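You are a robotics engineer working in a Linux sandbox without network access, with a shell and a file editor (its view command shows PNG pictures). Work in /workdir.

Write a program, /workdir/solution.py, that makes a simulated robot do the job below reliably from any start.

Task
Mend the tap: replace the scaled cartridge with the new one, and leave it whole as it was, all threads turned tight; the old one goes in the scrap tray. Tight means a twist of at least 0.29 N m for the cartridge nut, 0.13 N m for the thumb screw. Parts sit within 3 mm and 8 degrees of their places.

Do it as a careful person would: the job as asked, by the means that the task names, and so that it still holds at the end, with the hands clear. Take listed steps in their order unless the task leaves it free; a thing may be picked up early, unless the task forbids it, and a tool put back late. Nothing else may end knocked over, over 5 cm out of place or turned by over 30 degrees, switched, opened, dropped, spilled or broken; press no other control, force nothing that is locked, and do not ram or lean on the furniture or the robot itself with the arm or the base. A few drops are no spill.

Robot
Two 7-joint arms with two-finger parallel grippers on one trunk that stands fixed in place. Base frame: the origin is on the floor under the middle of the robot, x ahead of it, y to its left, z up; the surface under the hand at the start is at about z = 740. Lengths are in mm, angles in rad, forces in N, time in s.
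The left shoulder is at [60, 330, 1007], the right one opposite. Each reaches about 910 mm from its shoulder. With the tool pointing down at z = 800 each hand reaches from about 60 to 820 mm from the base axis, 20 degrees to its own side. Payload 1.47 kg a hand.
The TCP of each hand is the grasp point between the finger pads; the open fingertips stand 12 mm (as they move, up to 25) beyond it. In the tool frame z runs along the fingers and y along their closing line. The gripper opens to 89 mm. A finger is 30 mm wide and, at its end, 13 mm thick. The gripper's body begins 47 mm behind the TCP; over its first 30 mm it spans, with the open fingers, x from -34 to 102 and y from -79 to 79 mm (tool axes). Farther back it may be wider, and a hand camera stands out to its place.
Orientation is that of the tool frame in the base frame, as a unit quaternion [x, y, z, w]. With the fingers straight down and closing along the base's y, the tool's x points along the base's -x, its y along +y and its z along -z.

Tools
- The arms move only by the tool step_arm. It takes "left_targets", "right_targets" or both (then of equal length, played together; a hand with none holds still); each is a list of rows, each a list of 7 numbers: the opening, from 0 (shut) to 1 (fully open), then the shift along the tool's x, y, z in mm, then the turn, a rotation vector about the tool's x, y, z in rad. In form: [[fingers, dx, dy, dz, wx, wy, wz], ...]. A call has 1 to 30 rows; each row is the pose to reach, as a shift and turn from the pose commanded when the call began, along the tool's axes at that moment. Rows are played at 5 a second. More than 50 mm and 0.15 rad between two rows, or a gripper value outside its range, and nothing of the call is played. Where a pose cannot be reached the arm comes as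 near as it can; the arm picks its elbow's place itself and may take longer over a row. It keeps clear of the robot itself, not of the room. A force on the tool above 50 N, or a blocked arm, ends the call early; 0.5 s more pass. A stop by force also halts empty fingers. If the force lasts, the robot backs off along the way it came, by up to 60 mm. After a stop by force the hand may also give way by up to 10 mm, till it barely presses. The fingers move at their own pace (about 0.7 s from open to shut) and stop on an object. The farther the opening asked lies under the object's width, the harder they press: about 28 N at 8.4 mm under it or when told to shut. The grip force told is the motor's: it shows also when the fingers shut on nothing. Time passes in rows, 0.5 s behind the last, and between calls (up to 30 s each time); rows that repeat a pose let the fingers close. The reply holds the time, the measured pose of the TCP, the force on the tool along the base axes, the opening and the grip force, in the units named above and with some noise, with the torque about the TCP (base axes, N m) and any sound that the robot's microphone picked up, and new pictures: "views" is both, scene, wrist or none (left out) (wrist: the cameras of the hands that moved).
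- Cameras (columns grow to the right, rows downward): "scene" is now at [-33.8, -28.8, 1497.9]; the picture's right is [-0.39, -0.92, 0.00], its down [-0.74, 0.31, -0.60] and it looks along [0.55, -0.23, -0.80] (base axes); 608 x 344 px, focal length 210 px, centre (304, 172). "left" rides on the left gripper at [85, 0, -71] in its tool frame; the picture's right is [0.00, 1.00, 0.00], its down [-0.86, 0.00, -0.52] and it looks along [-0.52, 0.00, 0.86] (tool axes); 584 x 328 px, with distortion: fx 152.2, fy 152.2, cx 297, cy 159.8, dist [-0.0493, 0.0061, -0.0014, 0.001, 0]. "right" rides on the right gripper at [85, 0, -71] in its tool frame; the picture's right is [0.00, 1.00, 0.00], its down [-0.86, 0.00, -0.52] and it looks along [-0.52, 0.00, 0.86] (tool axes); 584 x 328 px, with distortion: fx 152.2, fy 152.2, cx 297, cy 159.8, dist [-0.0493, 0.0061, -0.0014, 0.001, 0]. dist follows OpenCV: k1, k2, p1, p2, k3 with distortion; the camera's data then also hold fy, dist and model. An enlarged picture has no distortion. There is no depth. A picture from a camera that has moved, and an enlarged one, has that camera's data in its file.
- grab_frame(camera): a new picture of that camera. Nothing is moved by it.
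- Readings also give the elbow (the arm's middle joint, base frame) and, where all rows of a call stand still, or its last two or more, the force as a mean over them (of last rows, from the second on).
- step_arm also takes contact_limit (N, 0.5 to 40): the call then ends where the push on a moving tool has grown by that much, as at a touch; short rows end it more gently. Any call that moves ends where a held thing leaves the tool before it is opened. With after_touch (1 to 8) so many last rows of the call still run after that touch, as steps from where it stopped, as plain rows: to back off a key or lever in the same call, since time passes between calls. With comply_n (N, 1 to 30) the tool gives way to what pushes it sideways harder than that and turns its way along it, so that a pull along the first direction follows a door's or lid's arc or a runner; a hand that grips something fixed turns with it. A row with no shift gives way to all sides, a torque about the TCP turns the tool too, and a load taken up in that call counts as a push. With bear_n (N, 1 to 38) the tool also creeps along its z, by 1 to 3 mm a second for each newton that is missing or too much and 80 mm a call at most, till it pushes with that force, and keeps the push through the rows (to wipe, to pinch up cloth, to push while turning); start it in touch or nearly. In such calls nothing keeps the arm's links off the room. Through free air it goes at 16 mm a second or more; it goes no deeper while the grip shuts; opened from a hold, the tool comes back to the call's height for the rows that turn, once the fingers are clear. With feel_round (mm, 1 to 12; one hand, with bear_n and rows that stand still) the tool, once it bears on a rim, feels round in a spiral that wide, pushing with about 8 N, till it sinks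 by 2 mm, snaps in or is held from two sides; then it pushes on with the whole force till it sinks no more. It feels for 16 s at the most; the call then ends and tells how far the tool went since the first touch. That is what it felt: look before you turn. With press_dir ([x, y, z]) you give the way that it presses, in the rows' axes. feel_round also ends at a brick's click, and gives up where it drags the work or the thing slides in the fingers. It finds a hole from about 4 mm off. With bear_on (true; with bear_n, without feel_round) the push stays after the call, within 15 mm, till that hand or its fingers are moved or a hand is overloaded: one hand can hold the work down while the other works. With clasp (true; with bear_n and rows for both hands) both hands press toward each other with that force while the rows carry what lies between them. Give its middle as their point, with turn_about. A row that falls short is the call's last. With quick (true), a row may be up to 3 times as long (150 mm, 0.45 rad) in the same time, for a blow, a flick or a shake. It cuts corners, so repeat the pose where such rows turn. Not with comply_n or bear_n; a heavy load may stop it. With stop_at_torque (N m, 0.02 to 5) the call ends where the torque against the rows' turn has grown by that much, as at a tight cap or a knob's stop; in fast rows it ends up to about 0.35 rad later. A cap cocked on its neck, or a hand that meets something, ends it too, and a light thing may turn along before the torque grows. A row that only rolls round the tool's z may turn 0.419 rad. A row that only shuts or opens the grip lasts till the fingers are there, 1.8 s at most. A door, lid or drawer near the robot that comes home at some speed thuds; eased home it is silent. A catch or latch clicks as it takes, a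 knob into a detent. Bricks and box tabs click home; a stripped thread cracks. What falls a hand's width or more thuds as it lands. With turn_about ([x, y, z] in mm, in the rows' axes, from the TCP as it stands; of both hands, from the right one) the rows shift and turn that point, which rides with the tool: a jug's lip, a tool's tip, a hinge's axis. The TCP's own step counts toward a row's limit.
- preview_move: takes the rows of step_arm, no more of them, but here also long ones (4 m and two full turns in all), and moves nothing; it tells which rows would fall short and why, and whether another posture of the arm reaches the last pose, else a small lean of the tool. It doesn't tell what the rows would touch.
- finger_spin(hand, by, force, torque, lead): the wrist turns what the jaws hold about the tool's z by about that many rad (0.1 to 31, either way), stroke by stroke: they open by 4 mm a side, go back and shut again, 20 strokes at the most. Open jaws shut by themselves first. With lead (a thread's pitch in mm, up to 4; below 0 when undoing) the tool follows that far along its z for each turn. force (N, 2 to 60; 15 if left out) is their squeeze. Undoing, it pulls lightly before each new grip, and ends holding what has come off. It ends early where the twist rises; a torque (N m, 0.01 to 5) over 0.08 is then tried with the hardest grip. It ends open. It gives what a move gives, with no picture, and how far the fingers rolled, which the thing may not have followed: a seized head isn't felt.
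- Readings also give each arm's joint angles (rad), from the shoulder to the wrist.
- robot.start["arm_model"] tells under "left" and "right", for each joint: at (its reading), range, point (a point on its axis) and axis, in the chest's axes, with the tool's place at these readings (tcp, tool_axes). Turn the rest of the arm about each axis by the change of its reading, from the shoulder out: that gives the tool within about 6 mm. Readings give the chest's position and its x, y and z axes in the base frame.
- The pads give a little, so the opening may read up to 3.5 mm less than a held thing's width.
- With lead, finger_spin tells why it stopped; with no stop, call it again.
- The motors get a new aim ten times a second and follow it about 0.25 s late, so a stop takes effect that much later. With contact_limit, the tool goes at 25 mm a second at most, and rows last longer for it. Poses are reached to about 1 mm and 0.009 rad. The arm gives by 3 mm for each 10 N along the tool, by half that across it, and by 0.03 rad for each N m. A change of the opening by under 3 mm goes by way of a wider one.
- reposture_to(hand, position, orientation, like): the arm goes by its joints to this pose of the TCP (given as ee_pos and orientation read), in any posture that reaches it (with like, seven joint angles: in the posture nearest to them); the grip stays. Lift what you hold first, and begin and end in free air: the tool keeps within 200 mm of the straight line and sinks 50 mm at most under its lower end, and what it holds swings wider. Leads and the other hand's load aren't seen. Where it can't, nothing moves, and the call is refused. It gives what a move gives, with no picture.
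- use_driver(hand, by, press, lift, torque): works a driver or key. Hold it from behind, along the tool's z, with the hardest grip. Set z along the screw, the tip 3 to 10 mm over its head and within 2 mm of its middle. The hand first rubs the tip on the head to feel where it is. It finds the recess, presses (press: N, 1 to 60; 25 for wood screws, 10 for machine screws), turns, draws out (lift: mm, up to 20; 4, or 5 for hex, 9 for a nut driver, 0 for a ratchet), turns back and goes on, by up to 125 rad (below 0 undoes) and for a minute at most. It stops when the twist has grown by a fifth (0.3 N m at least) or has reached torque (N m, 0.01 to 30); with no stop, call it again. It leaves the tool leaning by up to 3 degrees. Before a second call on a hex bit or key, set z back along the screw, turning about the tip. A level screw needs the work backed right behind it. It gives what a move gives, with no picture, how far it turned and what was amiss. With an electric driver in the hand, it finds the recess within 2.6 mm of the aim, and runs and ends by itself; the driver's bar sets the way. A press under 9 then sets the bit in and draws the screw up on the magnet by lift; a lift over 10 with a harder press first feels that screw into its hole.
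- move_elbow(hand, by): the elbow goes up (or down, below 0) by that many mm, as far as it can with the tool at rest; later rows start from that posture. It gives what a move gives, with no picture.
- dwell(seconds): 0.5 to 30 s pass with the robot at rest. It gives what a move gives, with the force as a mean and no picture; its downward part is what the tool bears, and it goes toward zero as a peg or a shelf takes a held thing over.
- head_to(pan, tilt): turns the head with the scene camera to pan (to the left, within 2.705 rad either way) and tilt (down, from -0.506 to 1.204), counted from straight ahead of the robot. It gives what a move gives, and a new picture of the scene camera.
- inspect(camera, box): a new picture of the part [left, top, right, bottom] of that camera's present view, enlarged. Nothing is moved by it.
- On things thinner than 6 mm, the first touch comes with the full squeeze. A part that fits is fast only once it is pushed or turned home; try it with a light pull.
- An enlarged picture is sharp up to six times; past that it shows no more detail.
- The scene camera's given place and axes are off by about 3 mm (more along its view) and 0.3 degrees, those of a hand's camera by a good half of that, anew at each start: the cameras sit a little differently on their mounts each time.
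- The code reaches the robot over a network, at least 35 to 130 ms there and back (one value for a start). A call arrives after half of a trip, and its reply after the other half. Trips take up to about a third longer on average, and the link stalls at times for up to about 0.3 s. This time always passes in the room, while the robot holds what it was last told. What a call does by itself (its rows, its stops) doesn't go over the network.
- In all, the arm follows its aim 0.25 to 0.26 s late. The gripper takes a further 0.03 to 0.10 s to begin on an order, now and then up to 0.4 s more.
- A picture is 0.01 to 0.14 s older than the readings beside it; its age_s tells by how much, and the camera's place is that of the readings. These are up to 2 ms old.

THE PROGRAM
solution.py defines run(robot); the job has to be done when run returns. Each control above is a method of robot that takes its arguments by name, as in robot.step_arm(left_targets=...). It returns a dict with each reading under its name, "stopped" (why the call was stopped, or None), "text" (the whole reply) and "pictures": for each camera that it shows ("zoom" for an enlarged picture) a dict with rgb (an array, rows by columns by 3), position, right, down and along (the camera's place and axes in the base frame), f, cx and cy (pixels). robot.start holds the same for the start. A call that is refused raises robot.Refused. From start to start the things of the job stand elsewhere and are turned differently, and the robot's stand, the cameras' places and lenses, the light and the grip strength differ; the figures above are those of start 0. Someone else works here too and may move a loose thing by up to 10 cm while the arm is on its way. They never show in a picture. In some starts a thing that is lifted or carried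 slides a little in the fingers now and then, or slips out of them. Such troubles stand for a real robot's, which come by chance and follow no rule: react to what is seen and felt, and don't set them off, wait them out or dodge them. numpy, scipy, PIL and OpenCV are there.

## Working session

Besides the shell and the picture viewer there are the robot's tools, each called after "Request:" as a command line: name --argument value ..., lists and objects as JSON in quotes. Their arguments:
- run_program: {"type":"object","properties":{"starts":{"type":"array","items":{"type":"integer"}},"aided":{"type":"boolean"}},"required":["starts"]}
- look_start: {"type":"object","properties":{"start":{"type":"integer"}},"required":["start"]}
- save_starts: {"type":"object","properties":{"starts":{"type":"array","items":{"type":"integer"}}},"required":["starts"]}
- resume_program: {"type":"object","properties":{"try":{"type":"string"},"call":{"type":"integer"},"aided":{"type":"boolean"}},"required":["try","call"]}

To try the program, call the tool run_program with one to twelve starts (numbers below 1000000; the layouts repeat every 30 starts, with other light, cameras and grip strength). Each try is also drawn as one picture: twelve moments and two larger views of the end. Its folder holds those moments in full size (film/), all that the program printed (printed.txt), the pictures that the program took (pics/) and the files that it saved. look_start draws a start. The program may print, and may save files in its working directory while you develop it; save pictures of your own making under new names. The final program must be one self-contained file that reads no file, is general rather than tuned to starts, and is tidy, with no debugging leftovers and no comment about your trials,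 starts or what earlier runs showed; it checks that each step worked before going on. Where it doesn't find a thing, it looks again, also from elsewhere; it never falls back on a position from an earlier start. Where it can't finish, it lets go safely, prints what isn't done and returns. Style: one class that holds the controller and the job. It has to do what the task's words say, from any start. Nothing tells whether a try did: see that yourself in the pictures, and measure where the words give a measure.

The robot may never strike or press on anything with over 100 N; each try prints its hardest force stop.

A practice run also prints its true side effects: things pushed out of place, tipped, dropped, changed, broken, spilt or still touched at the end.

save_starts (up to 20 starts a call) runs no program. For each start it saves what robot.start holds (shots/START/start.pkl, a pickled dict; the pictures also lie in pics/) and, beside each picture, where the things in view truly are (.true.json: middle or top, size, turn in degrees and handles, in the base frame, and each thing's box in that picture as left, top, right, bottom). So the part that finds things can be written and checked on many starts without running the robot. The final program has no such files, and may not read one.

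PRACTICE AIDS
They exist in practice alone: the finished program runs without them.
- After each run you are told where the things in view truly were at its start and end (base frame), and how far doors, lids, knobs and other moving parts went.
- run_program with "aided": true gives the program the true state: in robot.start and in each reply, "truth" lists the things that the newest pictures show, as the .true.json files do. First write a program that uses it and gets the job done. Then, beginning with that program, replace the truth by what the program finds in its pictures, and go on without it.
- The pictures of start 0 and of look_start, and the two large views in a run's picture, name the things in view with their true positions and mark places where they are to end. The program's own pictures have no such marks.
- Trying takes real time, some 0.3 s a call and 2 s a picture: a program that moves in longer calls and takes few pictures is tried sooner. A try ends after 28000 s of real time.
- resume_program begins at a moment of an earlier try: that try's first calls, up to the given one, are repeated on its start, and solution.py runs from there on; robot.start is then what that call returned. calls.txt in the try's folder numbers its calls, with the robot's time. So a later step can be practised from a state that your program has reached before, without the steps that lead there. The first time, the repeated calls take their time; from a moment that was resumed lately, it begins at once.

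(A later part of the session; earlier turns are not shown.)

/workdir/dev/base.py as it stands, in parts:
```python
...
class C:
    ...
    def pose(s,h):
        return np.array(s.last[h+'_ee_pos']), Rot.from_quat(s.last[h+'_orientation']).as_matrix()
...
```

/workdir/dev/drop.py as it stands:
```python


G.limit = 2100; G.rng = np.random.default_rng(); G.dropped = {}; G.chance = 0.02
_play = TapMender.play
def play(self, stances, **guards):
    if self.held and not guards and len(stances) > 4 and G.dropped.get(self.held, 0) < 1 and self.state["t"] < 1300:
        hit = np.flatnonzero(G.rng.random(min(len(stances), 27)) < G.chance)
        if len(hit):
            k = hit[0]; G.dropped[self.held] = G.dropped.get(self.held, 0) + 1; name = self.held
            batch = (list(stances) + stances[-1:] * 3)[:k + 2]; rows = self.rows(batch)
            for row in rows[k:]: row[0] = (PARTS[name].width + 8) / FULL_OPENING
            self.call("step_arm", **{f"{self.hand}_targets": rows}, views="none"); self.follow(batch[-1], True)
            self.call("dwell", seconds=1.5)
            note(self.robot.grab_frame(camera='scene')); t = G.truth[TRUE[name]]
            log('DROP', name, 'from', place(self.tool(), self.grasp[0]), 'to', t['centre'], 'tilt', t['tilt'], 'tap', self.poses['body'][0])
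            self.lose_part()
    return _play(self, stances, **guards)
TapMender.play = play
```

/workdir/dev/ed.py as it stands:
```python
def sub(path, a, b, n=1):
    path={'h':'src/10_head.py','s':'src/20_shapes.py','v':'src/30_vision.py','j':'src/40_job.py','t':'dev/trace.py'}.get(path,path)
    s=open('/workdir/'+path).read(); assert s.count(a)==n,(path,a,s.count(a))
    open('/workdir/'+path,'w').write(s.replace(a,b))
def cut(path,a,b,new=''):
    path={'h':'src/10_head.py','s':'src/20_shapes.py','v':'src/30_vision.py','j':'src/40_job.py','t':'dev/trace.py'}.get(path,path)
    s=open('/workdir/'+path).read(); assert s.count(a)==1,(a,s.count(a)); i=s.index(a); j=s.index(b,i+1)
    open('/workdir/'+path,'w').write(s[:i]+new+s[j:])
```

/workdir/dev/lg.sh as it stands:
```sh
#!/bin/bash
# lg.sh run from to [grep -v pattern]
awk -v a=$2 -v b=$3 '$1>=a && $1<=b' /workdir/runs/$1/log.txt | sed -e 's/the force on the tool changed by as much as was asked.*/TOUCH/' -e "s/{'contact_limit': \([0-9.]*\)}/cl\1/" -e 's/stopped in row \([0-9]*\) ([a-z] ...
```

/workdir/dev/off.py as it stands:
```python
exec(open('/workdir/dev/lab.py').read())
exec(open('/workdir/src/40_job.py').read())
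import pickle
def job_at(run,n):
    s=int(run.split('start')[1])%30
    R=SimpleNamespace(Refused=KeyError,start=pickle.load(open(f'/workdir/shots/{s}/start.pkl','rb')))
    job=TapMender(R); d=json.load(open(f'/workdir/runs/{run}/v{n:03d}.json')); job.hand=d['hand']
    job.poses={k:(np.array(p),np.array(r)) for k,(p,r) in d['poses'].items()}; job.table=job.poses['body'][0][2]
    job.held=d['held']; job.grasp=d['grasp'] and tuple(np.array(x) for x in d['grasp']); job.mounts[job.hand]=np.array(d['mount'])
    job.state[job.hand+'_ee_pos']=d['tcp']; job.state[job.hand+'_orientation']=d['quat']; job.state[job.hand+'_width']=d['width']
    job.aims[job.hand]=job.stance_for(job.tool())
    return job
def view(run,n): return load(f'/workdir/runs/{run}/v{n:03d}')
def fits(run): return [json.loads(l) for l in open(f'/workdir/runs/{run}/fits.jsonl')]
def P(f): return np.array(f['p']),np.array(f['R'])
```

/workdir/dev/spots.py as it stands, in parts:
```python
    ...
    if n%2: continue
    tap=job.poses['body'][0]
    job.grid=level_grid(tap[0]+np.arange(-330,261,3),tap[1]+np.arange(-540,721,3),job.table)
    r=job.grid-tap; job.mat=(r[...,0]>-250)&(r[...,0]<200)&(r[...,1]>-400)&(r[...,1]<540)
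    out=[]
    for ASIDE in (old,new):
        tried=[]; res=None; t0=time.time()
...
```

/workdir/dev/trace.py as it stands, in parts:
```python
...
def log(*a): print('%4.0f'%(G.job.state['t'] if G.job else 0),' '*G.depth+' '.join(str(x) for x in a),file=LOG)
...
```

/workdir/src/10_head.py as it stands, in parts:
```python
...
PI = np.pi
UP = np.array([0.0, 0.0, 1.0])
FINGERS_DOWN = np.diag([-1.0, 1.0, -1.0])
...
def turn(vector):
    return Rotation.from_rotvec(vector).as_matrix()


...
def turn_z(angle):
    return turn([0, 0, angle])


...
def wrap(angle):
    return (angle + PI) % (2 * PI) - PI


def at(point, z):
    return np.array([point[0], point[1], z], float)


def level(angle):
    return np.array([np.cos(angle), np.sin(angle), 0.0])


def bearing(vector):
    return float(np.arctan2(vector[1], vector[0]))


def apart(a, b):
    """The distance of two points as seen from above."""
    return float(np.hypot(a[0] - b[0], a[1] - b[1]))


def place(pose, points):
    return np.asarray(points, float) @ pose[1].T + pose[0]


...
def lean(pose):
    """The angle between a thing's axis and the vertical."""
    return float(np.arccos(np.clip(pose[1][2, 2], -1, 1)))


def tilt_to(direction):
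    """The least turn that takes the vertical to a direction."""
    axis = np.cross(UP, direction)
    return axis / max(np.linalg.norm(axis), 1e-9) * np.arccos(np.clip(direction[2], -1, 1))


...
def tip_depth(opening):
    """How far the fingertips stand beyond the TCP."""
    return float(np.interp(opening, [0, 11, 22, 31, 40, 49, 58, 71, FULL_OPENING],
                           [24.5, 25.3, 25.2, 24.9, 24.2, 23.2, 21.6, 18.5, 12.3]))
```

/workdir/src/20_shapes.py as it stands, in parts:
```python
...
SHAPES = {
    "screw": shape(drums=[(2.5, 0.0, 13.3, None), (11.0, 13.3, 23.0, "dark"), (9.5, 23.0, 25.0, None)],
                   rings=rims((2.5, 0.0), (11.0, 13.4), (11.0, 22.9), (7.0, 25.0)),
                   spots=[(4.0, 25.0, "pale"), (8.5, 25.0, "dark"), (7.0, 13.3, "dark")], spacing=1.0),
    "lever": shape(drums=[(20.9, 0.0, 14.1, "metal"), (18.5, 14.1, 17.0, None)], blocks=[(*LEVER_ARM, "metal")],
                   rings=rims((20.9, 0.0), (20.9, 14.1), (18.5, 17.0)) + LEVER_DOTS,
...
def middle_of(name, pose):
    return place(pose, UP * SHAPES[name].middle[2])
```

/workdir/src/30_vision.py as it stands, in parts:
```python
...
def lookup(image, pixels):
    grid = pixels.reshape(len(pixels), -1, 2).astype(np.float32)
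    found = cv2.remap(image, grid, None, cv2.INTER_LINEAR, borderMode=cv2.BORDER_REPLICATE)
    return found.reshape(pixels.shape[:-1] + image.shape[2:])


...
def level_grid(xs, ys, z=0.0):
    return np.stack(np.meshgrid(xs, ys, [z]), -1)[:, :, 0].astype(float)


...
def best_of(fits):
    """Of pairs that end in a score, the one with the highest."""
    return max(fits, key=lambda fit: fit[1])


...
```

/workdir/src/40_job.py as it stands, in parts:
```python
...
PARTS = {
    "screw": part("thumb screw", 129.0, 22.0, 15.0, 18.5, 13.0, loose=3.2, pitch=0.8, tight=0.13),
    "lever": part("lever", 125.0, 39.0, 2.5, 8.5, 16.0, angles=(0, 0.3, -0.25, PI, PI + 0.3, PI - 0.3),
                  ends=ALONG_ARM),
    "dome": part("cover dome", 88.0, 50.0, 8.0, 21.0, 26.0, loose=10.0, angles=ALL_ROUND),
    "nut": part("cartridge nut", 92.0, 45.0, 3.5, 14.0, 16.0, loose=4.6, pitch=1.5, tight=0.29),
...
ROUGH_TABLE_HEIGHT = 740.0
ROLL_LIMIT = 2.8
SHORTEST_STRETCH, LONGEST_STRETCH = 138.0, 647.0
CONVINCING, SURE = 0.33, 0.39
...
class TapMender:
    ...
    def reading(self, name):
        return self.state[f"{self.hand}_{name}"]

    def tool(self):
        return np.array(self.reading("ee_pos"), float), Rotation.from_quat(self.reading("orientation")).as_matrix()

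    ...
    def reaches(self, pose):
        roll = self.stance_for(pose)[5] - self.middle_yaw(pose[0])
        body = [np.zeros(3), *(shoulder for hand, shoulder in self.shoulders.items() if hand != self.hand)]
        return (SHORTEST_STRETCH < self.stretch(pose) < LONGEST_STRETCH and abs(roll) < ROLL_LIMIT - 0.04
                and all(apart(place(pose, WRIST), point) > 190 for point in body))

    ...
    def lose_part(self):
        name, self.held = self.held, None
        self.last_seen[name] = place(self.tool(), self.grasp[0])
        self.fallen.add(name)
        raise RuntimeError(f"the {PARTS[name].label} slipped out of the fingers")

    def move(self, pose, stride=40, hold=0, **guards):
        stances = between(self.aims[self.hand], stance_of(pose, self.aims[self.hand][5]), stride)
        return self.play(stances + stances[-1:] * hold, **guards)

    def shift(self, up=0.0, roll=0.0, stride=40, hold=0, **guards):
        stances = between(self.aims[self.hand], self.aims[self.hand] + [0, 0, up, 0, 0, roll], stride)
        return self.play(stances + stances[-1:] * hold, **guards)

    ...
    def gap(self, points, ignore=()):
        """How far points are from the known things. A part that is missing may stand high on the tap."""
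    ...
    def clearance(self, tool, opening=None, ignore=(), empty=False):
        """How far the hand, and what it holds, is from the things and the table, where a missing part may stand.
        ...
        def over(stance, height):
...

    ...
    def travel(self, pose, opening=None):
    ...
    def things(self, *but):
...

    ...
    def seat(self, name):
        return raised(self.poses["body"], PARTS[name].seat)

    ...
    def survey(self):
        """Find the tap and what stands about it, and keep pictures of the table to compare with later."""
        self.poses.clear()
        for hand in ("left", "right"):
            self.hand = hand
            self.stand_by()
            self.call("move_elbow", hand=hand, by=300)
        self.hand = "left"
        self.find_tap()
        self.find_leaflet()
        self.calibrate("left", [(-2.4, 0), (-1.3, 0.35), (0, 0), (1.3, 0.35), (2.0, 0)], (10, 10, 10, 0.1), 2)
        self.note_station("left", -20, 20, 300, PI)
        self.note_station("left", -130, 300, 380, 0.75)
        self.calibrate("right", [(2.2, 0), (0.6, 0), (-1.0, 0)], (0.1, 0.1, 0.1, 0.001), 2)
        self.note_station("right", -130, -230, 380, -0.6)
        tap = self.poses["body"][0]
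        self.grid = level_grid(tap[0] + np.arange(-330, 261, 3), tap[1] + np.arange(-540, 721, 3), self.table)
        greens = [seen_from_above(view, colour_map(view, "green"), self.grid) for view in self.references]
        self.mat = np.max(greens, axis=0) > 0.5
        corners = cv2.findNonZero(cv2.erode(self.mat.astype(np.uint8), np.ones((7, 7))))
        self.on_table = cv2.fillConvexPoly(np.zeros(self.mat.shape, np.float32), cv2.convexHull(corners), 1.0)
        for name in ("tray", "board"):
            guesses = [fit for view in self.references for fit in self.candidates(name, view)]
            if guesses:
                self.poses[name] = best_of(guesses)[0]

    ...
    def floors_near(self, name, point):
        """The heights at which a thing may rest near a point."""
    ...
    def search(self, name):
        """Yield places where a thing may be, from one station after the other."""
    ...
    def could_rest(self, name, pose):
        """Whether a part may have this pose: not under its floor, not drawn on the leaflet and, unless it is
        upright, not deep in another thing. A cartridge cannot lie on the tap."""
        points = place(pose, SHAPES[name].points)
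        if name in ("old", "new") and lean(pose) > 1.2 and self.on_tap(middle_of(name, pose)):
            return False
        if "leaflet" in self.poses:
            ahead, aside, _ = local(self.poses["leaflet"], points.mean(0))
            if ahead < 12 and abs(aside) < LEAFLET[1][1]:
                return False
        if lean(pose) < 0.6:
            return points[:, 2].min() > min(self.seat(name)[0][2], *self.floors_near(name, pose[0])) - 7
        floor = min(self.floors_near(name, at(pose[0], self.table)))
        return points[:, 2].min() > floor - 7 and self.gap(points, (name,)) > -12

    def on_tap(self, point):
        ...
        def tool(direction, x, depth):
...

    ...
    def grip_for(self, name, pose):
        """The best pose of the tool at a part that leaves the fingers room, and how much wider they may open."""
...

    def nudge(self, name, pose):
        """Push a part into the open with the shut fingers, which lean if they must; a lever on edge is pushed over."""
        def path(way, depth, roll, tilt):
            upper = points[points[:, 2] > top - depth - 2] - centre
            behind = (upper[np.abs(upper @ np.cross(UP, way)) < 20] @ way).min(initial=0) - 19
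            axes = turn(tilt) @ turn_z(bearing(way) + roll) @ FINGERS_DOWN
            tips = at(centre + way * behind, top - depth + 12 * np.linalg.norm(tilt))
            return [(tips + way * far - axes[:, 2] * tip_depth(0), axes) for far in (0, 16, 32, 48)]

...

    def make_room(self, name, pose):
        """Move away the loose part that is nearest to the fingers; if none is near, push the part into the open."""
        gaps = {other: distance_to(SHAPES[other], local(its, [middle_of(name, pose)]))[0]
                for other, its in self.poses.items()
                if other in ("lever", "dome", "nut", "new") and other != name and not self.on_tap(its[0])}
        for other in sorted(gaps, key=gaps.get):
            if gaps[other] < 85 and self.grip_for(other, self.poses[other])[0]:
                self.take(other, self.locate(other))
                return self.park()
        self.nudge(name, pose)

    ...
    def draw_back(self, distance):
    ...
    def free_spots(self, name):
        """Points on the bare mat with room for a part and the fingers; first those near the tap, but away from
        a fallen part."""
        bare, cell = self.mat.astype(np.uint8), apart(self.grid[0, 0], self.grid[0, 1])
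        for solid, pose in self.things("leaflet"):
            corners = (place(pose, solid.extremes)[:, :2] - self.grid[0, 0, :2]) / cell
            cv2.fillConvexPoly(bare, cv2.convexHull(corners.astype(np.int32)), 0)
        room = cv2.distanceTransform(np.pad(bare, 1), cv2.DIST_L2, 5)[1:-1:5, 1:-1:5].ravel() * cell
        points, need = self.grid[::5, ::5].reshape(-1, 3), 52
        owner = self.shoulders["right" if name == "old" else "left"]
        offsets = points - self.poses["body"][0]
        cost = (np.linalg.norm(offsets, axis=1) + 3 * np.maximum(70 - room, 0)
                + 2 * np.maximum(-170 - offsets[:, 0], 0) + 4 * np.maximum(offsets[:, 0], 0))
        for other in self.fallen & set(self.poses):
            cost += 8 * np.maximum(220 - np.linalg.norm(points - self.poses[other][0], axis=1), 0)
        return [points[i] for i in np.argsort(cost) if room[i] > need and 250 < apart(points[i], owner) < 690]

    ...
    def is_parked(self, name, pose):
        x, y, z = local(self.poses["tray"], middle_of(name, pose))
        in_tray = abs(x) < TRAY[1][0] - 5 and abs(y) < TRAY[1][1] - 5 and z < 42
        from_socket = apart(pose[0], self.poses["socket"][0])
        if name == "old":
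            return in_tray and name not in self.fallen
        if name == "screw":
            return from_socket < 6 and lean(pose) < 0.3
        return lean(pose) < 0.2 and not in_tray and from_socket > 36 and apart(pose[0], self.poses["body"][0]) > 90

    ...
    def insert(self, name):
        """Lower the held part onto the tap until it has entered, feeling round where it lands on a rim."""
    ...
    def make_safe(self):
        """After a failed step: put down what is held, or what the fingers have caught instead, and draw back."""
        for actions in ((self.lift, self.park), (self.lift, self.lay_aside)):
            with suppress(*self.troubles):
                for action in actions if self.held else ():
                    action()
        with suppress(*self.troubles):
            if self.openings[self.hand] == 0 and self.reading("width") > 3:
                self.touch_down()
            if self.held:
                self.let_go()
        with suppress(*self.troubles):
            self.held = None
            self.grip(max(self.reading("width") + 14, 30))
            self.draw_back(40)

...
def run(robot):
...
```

```bash
cd /workdir; W=170 dev/lg.sh 038_start137 310 540 ' \. \|make_safe\|set_aside\|spot body\|watch_tap' | head -48; for f in runs/038_start139/*; do case $f in *v[0-9][0-9][0-9].*) ;; *) echo -n "$(basename $f) ";; esac; done
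```

```text
 310 DROP lever from [367.4 80.9 765.3] to [310.0, 82.0, 752.0] t90 tap [546.9 50.2 740.8]
 310 ! set_down RuntimeError('the lever slipped out of the fingers')
 310 ! park RuntimeError('the lever slipped out of the fingers')
 314 > locate l lever
 320 > examine l lever ([546.9 50.2 865.8] ln0.00 x3.14 z-0.47)
 324 spot lever [v41] 3 [([533.8 49.9 866.1] ln0.02 x3.14 z2.33) 0.30] ERR[191.7 -38.9 123.2] t0/90 dyaw -83 0.3s
 324 spot lever [v41] 640 [([534.2 50.1 882.4] ln3.09 x-3.13 z1.95) 0.36] ERR[192. -38.7 123.5] t177/90 dyaw -82 9.8s
 336 any lever [v42 v41] [([546. 49.3 865.7] ln3.05 x3.14 z-1.59) 0.30] ERR[204. -40.3 106.3] t174/90 dyaw -83 11.2s
 336 < examine [([546. 49.3 865.7] ln3.05 x3.14 z-1.59) 0.30] ERR[204. -40.3 106.3] t174/90 dyaw -83
 336 > examine l lever ([542.4 50.2 877.8] ln0.93 x3.14 z3.14)
 349 spot lever [v43] 3 [([555.2 44.9 878. ] ln0.94 x2.97 z3.14) 0.17] ERR[220.3 -40.6 104.7] t53/90 dyaw -92 0.3s
 349 spot lever [v43] 640 [([559.1 23.8 893.3] ln2.38 x3.01 z-1.58) 0.35] ERR[217.7 -66.5 132. ] t136/90 dyaw -90 9.1s
 361 any lever [v44 v43] [([551.4 54.1 877.1] ln2.38 x-2.23 z-0.51) 0.19] ERR[228. -64.5 115.3] t136/90 dyaw -30 9.4s
 361 < examine [([551.4 54.1 877.1] ln2.38 x-2.23 z-0.51) 0.19] ERR[228. -64.5 115.3] t136/90 dyaw -30
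 374 spot lever [v46] 320 [([476.9 109.8 756. ] ln0.80 x2.37 z-2.52) 0.05] ERR[139.9 40.4 4.6] t45/90 dyaw -126 4.2s
 374 spot lever [v47] 320 [([363.5 91.8 761.6] ln1.56 x3.11 z-1.60) 0.46] ERR[21.6 -4.6 6. ] t89/90 dyaw -84 2.5s
 374 spot lever [v48] 320 [([463.9 51.4 768. ] ln2.36 x1.61 z-0.08) 0.15] ERR[160.7 -4.3 7.1] t135/90 dyaw -170 2.6s
 374 spot lever [v49] 320 [([426.2 60.3 761.8] ln1.58 x2.83 z-1.88) 0.05] ERR[83.6 -26.5 6. ] t90/90 dyaw -100 2.7s
 374 spot lever [v50] 320 [([329.8 93.6 762.3] ln1.56 x3.12 z-1.59) 0.44] ERR[-11.9 -3.3 5.7] t89/90 dyaw -84 2.6s
 374 > examine l lever ([363.5 91.8 761.6] ln1.56 x3.11 z-1.60)
 393 spot lever [v51] 3 [([349.1 93. 761.6] ln1.55 x3.12 z-1.60) 0.24] ERR[7.9 -3.6 2.5] t88/90 dyaw -84 0.3s
 393 spot lever [v51] 320 [([344. 94.8 762.3] ln1.59 x2.96 z-1.74) 0.38] ERR[1.4 3.4 5.9] t91/90 dyaw -93 3.6s
 400 any lever [v52 v51] [([342. 93.5 761.4] ln1.57 x3.00 z-1.71) 0.49] ERR[0.5 0.8 1. ] t89/90 dyaw -91 8.2s
 400 < examine [([342. 93.5 761.4] ln1.57 x3.00 z-1.71) 0.00] ERR[0.5 0.8 1. ] t89/90 dyaw -91
 400 > examine l lever ([329.8 93.6 762.3] ln1.56 x3.12 z-1.59)
 409 spot lever [v53] 3 [([342.1 93.6 762.3] ln1.57 x3.11 z-1.60) 0.27] ERR[-0.1 -2.9 9.1] t89/90 dyaw -84 0.3s
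 409 spot lever [v53] 320 [([342.2 94.2 760.9] ln1.58 x3.01 z-1.70) 0.37] ERR[-0.5 1.3 6.4] t90/90 dyaw -90 3.8s
 416 any lever [v54 v53] [([342.1 93.6 761.6] ln1.57 x3.00 z-1.71) 0.51] ERR[0.7 0.8 1. ] t90/90 dyaw -91 7.7s
 416 < examine [([342.1 93.6 761.6] ln1.57 x3.00 z-1.71) 0.00] ERR[0.7 0.8 1. ] t90/90 dyaw -91
 429 spot lever [v56] 320 [([382.1 162.2 755.6] ln0.80 x0.17 z-1.23) 0.06] ERR[109.1 73.2 4.8] t45/90 dyaw 106 2.4s
 429 spot lever [v57] 320 [([355.3 92.9 762.2] ln1.63 x2.99 z-1.71) 0.36] ERR[12.8 0.5 6.2] t93/90 dyaw -91 2.1s
 429 spot lever [v58] 320 [([493.9 55.8 776.7] ln1.57 x-0.00 z-1.57) 0.00] ERR[219.6 -41.7 21. ] t89/90 dyaw 96 2.3s
 429 spot lever [v59] 320 [([486.3 102.4 761.7] ln1.58 x-3.14 z1.57) 0.11] ERR[144.7 21.8 6. ] t90/90 dyaw -82 2.4s
 429 spot lever [v60] 320 [([562.3 -9.7 756.5] ln0.93 x-3.12 z-1.67) 0.26] ERR[220.1 -106.4 5.1] t53/90 dyaw -81 2.6s
 429 > examine l lever ([355.3 92.9 762.2] ln1.63 x2.99 z-1.71)
 445 spot lever [v61] 3 [([343.1 93.6 762. ] ln1.61 x2.99 z-1.71) 0.35] ERR[1.1 1.2 2.8] t92/90 dyaw -91 0.2s
 445 spot lever [v61] 320 [([274.7 105.1 762.4] ln1.58 x-0.15 z-1.72) 0.48] ERR[-1.4 2.6 5.7] t90/90 dyaw 88 3.4s
 452 any lever [v62 v61] [([342.5 93.1 761.3] ln1.57 x3.02 z-1.69) 0.57] ERR[0.7 -0.3 1.9] t90/90 dyaw -90 8.2s
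 452 < examine [([342.5 93.1 761.3] ln1.57 x3.02 z-1.69) 0.00] ERR[0.7 -0.3 1.9] t90/90 dyaw -90
 469 spot lever [v64] 640 [([586.1 102.3 768.2] ln2.39 x3.11 z1.41) 0.17] ERR[245.2 20.2 7.2] t136/90 dyaw -84 9.3s
 469 spot lever [v65] 320 [([494.6 -12.5 760.8] ln1.53 x0.01 z-1.56) 0.15] ERR[220.5 -109.7 6.1] t87/90 dyaw 97 5.0s
 469 spot lever [v66] 320 [([452.9 45.2 761.7] ln1.58 x1.41 z-0.16) 0.11] ERR[158.6 -11.9 6. ] t90/90 dyaw 177 4.4s
 469 spot lever [v67] 320 [([404.7 -41. 755.2] ln0.78 x-1.89 z2.99) 0.17] ERR[80.2 -161. 4.8] t44/90 dyaw -11 2.7s
 469 spot lever [v68] 320 [([751.8 73.4 742.9] ln0.10 x0.00 z0.00) 0.00] ERR[478.5 -15.6 -3. ] t5/90 dyaw 96 1.7s
 499 spot lever [v70] 320 [([434.6 212. 755.8] ln0.80 x-1.40 z-0.01) 0.07] ERR[138.2 90. 4.7] t46/90 dyaw 16 3.2s
 499 spot lever [v71] 640 [([484. 73.2 761.8] ln1.58 x1.55 z3.12) 0.12] ERR[168.1 18. 6. ] t90/90 dyaw -174 5.7s
 499 spot lever [v72] 320 [([537.5 64.3 783.3] ln2.40 x-2.53 z2.06) 0.22] ERR[199.2 -39.1 22.2] t137/90 dyaw -47 3.1s
 499 ! locate RuntimeError('the lever was not found')
calls.txt film film.png fits.jsonl log.txt pics printed.txt solution.py 
```

```bash
cd /workdir; cat > /tmp/t1.py <<'E'
exec(open('/workdir/dev/off.py').read())
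job=job_at('038_start137',52)
for k,p in job.poses.items(): print(k,p[0].round(),round(bearing(p[1][:,0]),2),round(lean(p),2))
f=[f for f in fits('038_start137') if f['views']==[52,51]][-1]; pose=P(f); print(pose[0],f['score'])
pts=place(pose,SHAPES['lever'].points); print(pts[:,2].min(),job.floors_near('lever',at(pose[0],job.table)),job.gap(pts,('lever',)),job.could_rest('lever',pose))
E
python3 /tmp/t1.py; python3 -c "
import cv2,numpy as np
a=[cv2.resize(cv2.imread('/workdir/runs/038_start137/v%03d.png'%n),(480,270)) for n in (45,51,52)]
cv2.imwrite('/workdir/pics/a.png',np.hstack(a))"
```

```text
body [547.  50. 741.] 3.14 0.0
dome [547.  50. 829.] 3.14 0.0
nut [547.  50. 833.] 3.14 0.0
old [547.  50. 816.] 3.14 0.0
leaflet [628. 170. 740.] -3.13 0.47
tray [ 560. -153.  741.] 1.82 0.0
board [471. 302. 741.] 1.7 0.0
socket [446. 221. 755.] 0.0 0.0
new [397. -40. 740.] 1.25 0.0
screw [445. 220. 757.] 0.0 0.0
[340.    77.98 761.43] 0.33537267103934304
721.5970259690941 {np.float64(740.8191813614997)} 60.0 False
```

View /workdir/pics/a.png

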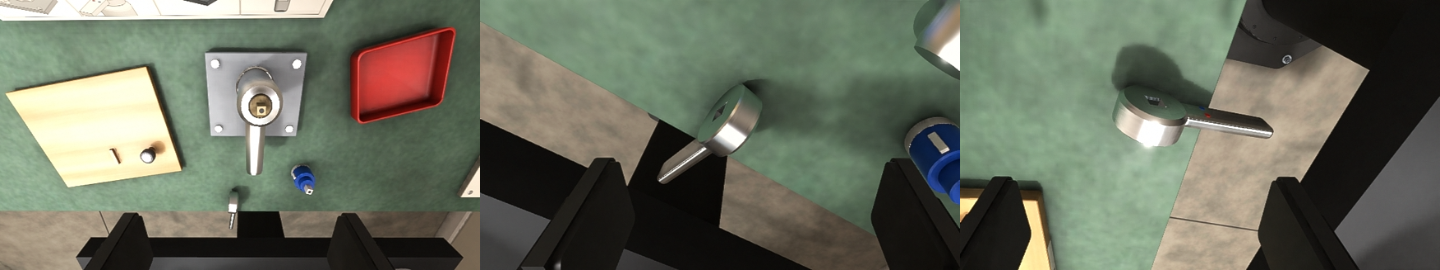

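```bash
cd /workdir; python3 - <<'E'
import sys; sys.path.insert(0,'dev')
from ed import *
sub('j','''        if lean(pose) < 0.6:
            return points[:, 2].min() > min(self.seat(name)[0][2], *self.floors_near(name, pose[0])) - 7
        floor = min(self.floors_near(name, at(pose[0], self.table)))
        return points[:, 2].min() > floor - 7 and self.gap(points, (name,)) > -12
''','''        lowest = points[self.over_table(points), 2].min(initial=middle_of(name, pose)[2] - 5)
        if lean(pose) < 0.6:
            return lowest > min(self.seat(name)[0][2], *self.floors_near(name, pose[0])) - 7
        return lowest > min(self.floors_near(name, at(pose[0], self.table))) - 7 and self.gap(points, (name,)) > -12

    def cells(self, points):
        return (points[:, :2] - self.grid[0, 0, :2]) / CELL

    def over_table(self, points):
        return lookup(self.on_table, self.cells(points)) > 0.5
''')
sub('j','''ROLL_LIMIT = 2.8
''','''CELL = 3.0
ROLL_LIMIT = 2.8
''')
sub('j','''        self.grid = level_grid(tap[0] + np.arange(-330, 261, 3), tap[1] + np.arange(-540, 721, 3), self.table)
''','''        self.grid = level_grid(tap[0] + np.arange(-330, 261, CELL), tap[1] + np.arange(-540, 721, CELL), self.table)
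''')
sub('j','''        bare, cell = self.mat.astype(np.uint8), apart(self.grid[0, 0], self.grid[0, 1])
        for solid, pose in self.things("leaflet"):
            corners = (place(pose, solid.extremes)[:, :2] - self.grid[0, 0, :2]) / cell
            cv2.fillConvexPoly(bare, cv2.convexHull(corners.astype(np.int32)), 0)
        room = cv2.distanceTransform(np.pad(bare, 1), cv2.DIST_L2, 5)[1:-1:5, 1:-1:5].ravel() * cell
''','''        bare = self.mat.astype(np.uint8)
        for solid, pose in self.things("leaflet"):
            cv2.fillConvexPoly(bare, cv2.convexHull(self.cells(place(pose, solid.extremes)).astype(np.int32)), 0)
        room = cv2.distanceTransform(np.pad(bare, 1), cv2.DIST_L2, 5)[1:-1:5, 1:-1:5].ravel() * CELL
''')
cut('j','''    def nudge(self, name, pose):''','''    def make_room(''','''    def free_runs(self, name, pose):
        """Shifts of a part that push no other thing and keep it off the table's edge, with the room along each."""
        points, centre = place(pose, SHAPES[name].points) + UP * 3, middle_of(name, pose)
        least, fars = min(self.gap(points, (name,)), 0) - 2.5, np.arange(4, 45, 8)
        for way in map(level, np.arange(24) * PI / 12):
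            rooms = np.array([min(self.gap(points + way * far, (name,)), 25) for far in fars])
            free = np.cumprod((rooms > least) & self.over_table(centre + way * (fars[:, None] + 25))).sum()
            if free > 1:
                yield way, fars[free - 1], rooms[:free].sum() / 2 + rooms[free - 1] / 2

    def nudge(self, name, pose):
        """Push a part into the open with the shut fingers, which lean if they must; a lever on edge is pushed over."""
        def path(run, depth, roll, tilt):
            way, length, _ = run
            upper = points[points[:, 2] > top - depth - 2] - centre
            behind = (upper[np.abs(upper @ np.cross(UP, way)) < 20] @ way).min(initial=0) - 19
            axes = turn(tilt) @ turn_z(bearing(way) + roll) @ FINGERS_DOWN
            tips = at(centre + way * behind, top - depth + 12 * np.linalg.norm(tilt))
            return [(tips + way * far - axes[:, 2] * tip_depth(0), axes) for far in np.linspace(0, length + 4, 4)]

        def merit(choice):
            (way, length, room), depth = choice[:2]
            if not all(self.reaches(tool) and self.clearance(tool, 0, (name,)) > 1 for tool in path(*choice)):
                return -np.inf
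            far_out = max(apart(centre + way * length, self.shoulders[self.hand]) - 630, 0)
            return room + length / 4 + depth - far_out + 80 * on_edge * way @ pose[1][:, 2] + self.dice.uniform(0, 12)

        points, centre = place(pose, SHAPES[name].points), place(pose, UP * PARTS[name].waist)
        top, on_edge = points[:, 2].max(), name == "lever" and 0.45 < lean(pose) < 2.7
        runs, (choice, score) = list(self.free_runs(name, pose)), (None, -np.inf)
        for tilts in ([np.zeros(3)], [0.6 * level(angle) for angle in np.arange(6) * PI / 3]):
            if score < 50:
                choices = product(runs, (13, 8.5, 5), np.arange(4) * PI / 2, tilts)
                choice, score = best_of([(choice, score), *((other, merit(other)) for other in choices)])
        if choice:
            start, *_, end = path(*choice)
            self.travel((place(start, -UP * 20), start[1]), 0)
            if not self.move(start, stride=5, contact_limit=3):
                self.move(end, stride=3, contact_limit=6)
                self.poses[name] = pose[0] + 0.9 * at(self.tool()[0] - start[0], 0), pose[1]
            self.draw_back(45)

''')
sub('j','''            return in_tray and name not in self.fallen
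''','''            return in_tray and not (name in self.fallen and self.grip_for(name, pose)[0])
''')
sub('j','''            if self.openings[self.hand] == 0 and self.reading("width") > 3:
''','''            self.shift(hold=2)
            if self.openings[self.hand] == 0 and self.reading("width") > 3:
''')
sub('dev/drop.py','''            self.lose_part()''','''            self.openings[self.hand] = 0.001; self.lose_part()''')
sub('dev/off.py','''    return job
''','''    tap=job.poses['body'][0]
    job.grid=level_grid(tap[0]+np.arange(-330,261,3),tap[1]+np.arange(-540,721,3),job.table)
    r=job.grid-tap; job.mat=(r[...,0]>-237)&(r[...,0]<200)&(r[...,1]>-400)&(r[...,1]<540); job.on_table=((r[...,0]>-230)&(r[...,0]<250)).astype(np.float32)
    return job
''')
E
cat > /tmp/t2.py <<'E'
exec(open('/workdir/dev/off.py').read())
import re,glob,time
class Stop(Exception): pass
for f in sorted(glob.glob('/workdir/runs/03[3-8]_*/log.txt')):
    L=open(f).read().split('\n'); run=f.split('/')[-2]; v=None; seen=0
    for l in L:
        m=re.search(r'\[v(\d+)',l)
        if m: v=int(m[1])
        m=re.search(r'> nudge (.) (\w+) \(\[([^\]]*)\] ln(\S+) x(\S+) z([^)]+)\)',l)
        if m and seen<2:
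            seen+=1; name=m[2]; o=np.array(m[3].split(),float)
            job=job_at(run,v)
            c=[P(x) for x in fits(run) if x['name']==name and v in x['views']]
            ln,xb,zb=map(float,m.group(4,5,6))
            z=np.array([np.sin(ln)*np.cos(zb),np.sin(ln)*np.sin(zb),np.cos(ln)])
            best=min((turn(tilt_to(z))@turn_z(a) for a in np.arange(0,2*PI,0.02)),key=lambda R:abs(wrap(bearing(R[:,0])-xb))+0.3*abs(R[2,0]+0.1)*(name=='lever'))
            pose=(o,best); job.poses[name]=pose; out=[]
            def tr(p,*a,**k): out.append(p)
            def mv(p,*a,**k): out.append(p)
            job.travel=tr; job.move=mv; job.draw_back=lambda d:0
            t0=time.time(); runs=list(job.free_runs(name,pose)); job.nudge(name,pose)
            print(run[4:],l.split()[0],name,(o-job.poses['body'][0]).round(),'ln',ln,'runs',len(runs),'push',(out[2][0]-out[1][0]).round()[:2] if out else None,'tilt %.1f'%(PI-lean(out[1])) if out else '','%.0fs'%(time.time()-t0),flush=True)
E
python3 /tmp/t1.py | tail -1; python3 /tmp/t2.py
```

```text
721.5970259690941 {np.float64(740.8191813614997)} 60.0 True
start85 518 dome [-192. -178.   25.] ln 1.58 runs 19 push [-12.  46.] tilt 0.0 2s
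start85 581 dome [-159. -153.   26.] ln 1.56 runs 24 push [ 46. -12.] tilt 0.0 4s
start87 277 lever [-31. -43.  33.] ln 3.13 runs 24 push [21. 12.] tilt 0.6 8s
start88 270 screw [-229.   47.   10.] ln 1.54 runs 11 push [42. 24.] tilt 0.0 1s
start91 638 new [-3.  4. 92.] ln 0.32 runs 24 push [-42.  24.] tilt 0.6 11s
start91 938 lever [-106.  -32.    2.] ln 0.1 runs 24 push [-46.  12.] tilt 0.6 7s
start92 738 nut [-120.   -8.   -1.] ln 0.0 runs 24 push [ 0. 48.] tilt 0.6 9s
start92 756 nut [-121.   -8.   -0.] ln 0.01 runs 24 push [ 0. 48.] tilt 0.6 9s
start93 589 old [ -24. -153.   16.] ln 1.56 runs 20 push [-12. -46.] tilt 0.6 16s
start93 1935 lever [156. -68.  30.] ln 1.7 runs 24 push [-12. -46.] tilt 0.6 6s
start95 252 screw [-68. 179.  26.] ln 1.58 runs 24 push [-34. -34.] tilt 0.0 3s
start95 554 lever [-29. -96.  16.] ln 3.08 runs 17 push [-48.   0.] tilt 0.0 2s
start101 280 lever [-104.  -78.   16.] ln 3.1 runs 19 push [-12. -46.] tilt 0.0 2s
start102 218 screw [-108.   39.    0.] ln 0.0 runs 24 push [-46. -12.] tilt 0.0 2s
start102 254 screw [-107.   39.    0.] ln 0.0 runs 24 push [-46.  12.] tilt 0.6 10s
start103 372 new [-132.   40.   16.] ln 1.55 runs 17 push [ 46. -12.] tilt 0.0 2s
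start103 526 nut [-106.  -29.   21.] ln 3.14 runs 21 push [-24.  42.] tilt 0.6 8s
start104 322 lever [-13.  94.  22.] ln 2.77 runs 19 push [42. 24.] tilt 0.0 2s
start104 451 lever [-13.  94.  22.] ln 2.73 runs 17 push [42. 24.] tilt 0.0 3s
start107 361 lever [-33. -89.  24.] ln 2.49 runs 24 push [-4. 15.] tilt 0.0 4s
start107 410 lever [-31. -89.  24.] ln 2.47 runs 24 push [ 4. 15.] tilt 0.0 4s
start97 403 new [-85. -25.  17.] ln 1.58 runs 17 push [-17.  17.] tilt 0.6 11s
start97 442 new [-85. -25.  17.] ln 1.57 runs 19 push [-17.  17.] tilt 0.6 12s
start98 402 new [-39. -87.  18.] ln 1.53 runs 17 push [-48.   0.] tilt 0.6 12s
start98 450 new [-50. -88.  16.] ln 1.55 runs 17 push [-12. -46.] tilt 0.6 10s
start110 1244 dome [-21.   7. 133.] ln 2.07 runs 24 push [-46. -12.] tilt 0.0 4s
start110 1585 dome [-21.   6. 135.] ln 2.07 runs 24 push [-46. -12.] tilt 0.0 4s
start112 756 lever [-20. 140.   2.] ln 0.11 runs 14 push [-42. -24.] tilt 0.0 1s
start113 901 dome [22. 61. 42.] ln 1.57 runs 17 push [-46.  12.] tilt 0.0 2s
start114 501 lever [-103.  105.   18.] ln 1.56 runs 24 push [-24. -42.] tilt 0.0 3s
start116 195 screw [-47. 148.  18.] ln 1.99 runs 16 push [  0. -48.] tilt 0.0 2s
start118 556 lever [ -42. -150.   19.] ln 1.58 runs 24 push [42. 24.] tilt 0.0 3s
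start118 592 lever [   1. -133.   19.] ln 1.57 runs 24 push [34. 34.] tilt 0.0 3s
start119 234 screw [ 45. 249.  26.] ln 1.63 runs 24 push [46. 12.] tilt 0.0 3s
start119 256 screw [ 45. 249.  25.] ln 1.59 runs 24 push [46. 12.] tilt 0.0 3s
start120 312 lever [-42. -88.   9.] ln 0.45 runs 24 push [-24. -42.] tilt 0.0 3s
start131 1199 lever [ -30. -102.    1.] ln 0.12 runs 24 push [-46. -12.] tilt 0.0 2s
start138 862 old [  34. -107.   18.] ln 1.6 runs 24 push [-42. -24.] tilt 0.6 15s
start138 921 old [  12. -122.   17.] ln 1.59 runs 24 push [34. 34.] tilt 0.0 3s
start139 221 screw [-69.  95.  11.] ln 1.58 runs 18 push [-42. -24.] tilt 0.0 3s
start139 258 screw [-99.  81.   1.] ln 0.97 runs 24 push [-46. -12.] tilt 0.0 3s
```

```bash
cd /workdir && cat dev/build.sh && wc -l src/*.py && grep -n "def " src/40_job.py | head -120
```

```text
#!/bin/bash
# build.sh [final | experiment files...]
cd /workdir
if [ "$1" = final ]; then cat src/*.py > solution.py; else cat src/*.py dev/trace.py "$@" > solution.py; fi
python3 -c "import ast;ast.parse(open('solution.py').read())" && wc -l solution.py
  128 src/10_head.py
  185 src/20_shapes.py
  375 src/30_vision.py
 1207 src/40_job.py
 1895 total
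3:def part(label, seat, width, tips, waist, entry, loose=0.0, pitch=0.0, tight=0.0, angles=None, ends=()):
42:def angle_in(grasp):
47:def tool_at_rest(name, grasp, point, yaw, slant):
55:def overhang(name, grasp, slant):
68:    def __init__(self, robot):
92:    def call(self, control, **arguments):
97:    def reading(self, name):
100:    def tool(self):
103:    def stance(self):
109:    def middle_yaw(self, point):
112:    def stance_for(self, pose):
115:    def stretch(self, pose):
120:    def reaches(self, pose):
126:    def within_reach(self, pose, lowest):
131:    def rows(self, stances):
136:    def follow(self, wanted, broke_off):
151:    def play(self, stances, **guards):
169:    def lose_part(self):
175:    def move(self, pose, stride=40, hold=0, **guards):
179:    def shift(self, up=0.0, roll=0.0, stride=40, hold=0, **guards):
183:    def grip(self, opening):
187:    def gap(self, points, ignore=()):
196:    def missing(self):
199:    def forearm(self, tool):
206:    def clearance(self, tool, opening=None, ignore=(), empty=False):
217:    def crossing_height(self):
223:    def way_to(self, pose):
225:        def over(stance, height):
228:        def clear_height(one, other, least, margins):
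248:    def stopover(self, pose):
250:        def clear(one, other):
264:    def travel(self, pose, opening=None):
275:    def unwind(self):
288:    def use(self, hand):
294:    def stand_by(self):
301:    def things(self, *but):
304:    def held_thing(self):
307:    def picture(self, centre, half):
316:    def look(self, point, radius):
320:    def overview(self, station):
328:    def find_tap(self):
346:    def put_tap(self, pose):
352:    def watch_tap(self):
363:    def seat(self, name):
366:    def calibrate(self, hand, looks, tap_doubt, mount_doubt):
381:        def unpack(x):
386:        def misfit(x):
415:    def note_station(self, hand, ahead, aside, height, yaw):
419:    def survey(self):
445:    def find_leaflet(self):
453:    def floors_near(self, name, point):
466:    def rests_near(self, name, view, point, reach):
478:    def candidates(self, name, view, earlier=None):
494:    def search(self, name):
504:    def hand_for(self, name, point):
509:    def look_at(self, name, pose, yaw=None, shun=()):
526:    def examine(self, name, guess):
558:    def could_rest(self, name, pose):
573:    def cells(self, points):
576:    def over_table(self, points):
579:    def on_tap(self, point):
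582:    def guesses(self, name):
595:    def locate(self, name):
608:    def in_hand(self):
628:    def slant_for(self, name, grasp):
638:    def grips_on_axis(self, name, pose):
649:    def grips_across(self, name, pose, tilt, directions, end=None):
652:        def tool(direction, x, depth):
656:        def merit(entry):
664:    def ways_to_grip(self, name, pose):
686:    def grip_for(self, name, pose):
699:    def free_runs(self, name, pose):
709:    def nudge(self, name, pose):
711:        def path(run, depth, roll, tilt):
719:        def merit(choice):
741:    def make_room(self, name, pose):
752:    def pick_up(self, name, pose):
776:    def hold(self, name, grasp):
787:    def way_out(self, tool):
789:        def clear(shifts):
799:    def clear_over(self, tool, least):
804:    def lift(self):
808:    def let_go(self):
817:    def draw_back(self, distance):
821:    def hand_pose(self, point, yaw, slant=0.0):
824:    def yaw_at(self, point, slant, hover, margin, ignore=(), regrip=False):
838:    def could_regrip(self, pose):
845:    def free_spots(self, name):
861:    def is_bare(self, points):
867:    def set_down(self, point, yaw, slant=0.0):
878:    def park(self):
888:    def put_on_mat(self, slant):
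901:    def find_tray(self):
908:    def put_in_tray(self, slant):
909:        def aim():
928:    def lower_into(self, tool, entry, force):
934:    def fit_socket(self, view, guess):
938:    def find_socket(self):
949:    def socket_in_place(self):
959:    def put_in_socket(self):
979:    def take(self, name, pose):
988:    def take_thread(self, name, height, way):
1007:    def unscrew(self, name, height):
1026:    def pull_tight(self, name, height):
1037:    def screw_home(self, name):
1053:    def prepare(self):
1061:    def is_parked(self, name, pose):
1071:    def set_aside(self, name):
1081:    def scrap_old(self):
1085:    def fetch(self, name):
1096:    def insert(self, name):
1101:        def home():
1117:    def sits(self, name):
1133:    def put_on(self, name):
1146:    def fasten_lever(self):
1156:    def lay_aside(self):
1161:    def touch_down(self):
1164:    def make_safe(self):
1181:    def work(self):
1206:def run(robot):
```

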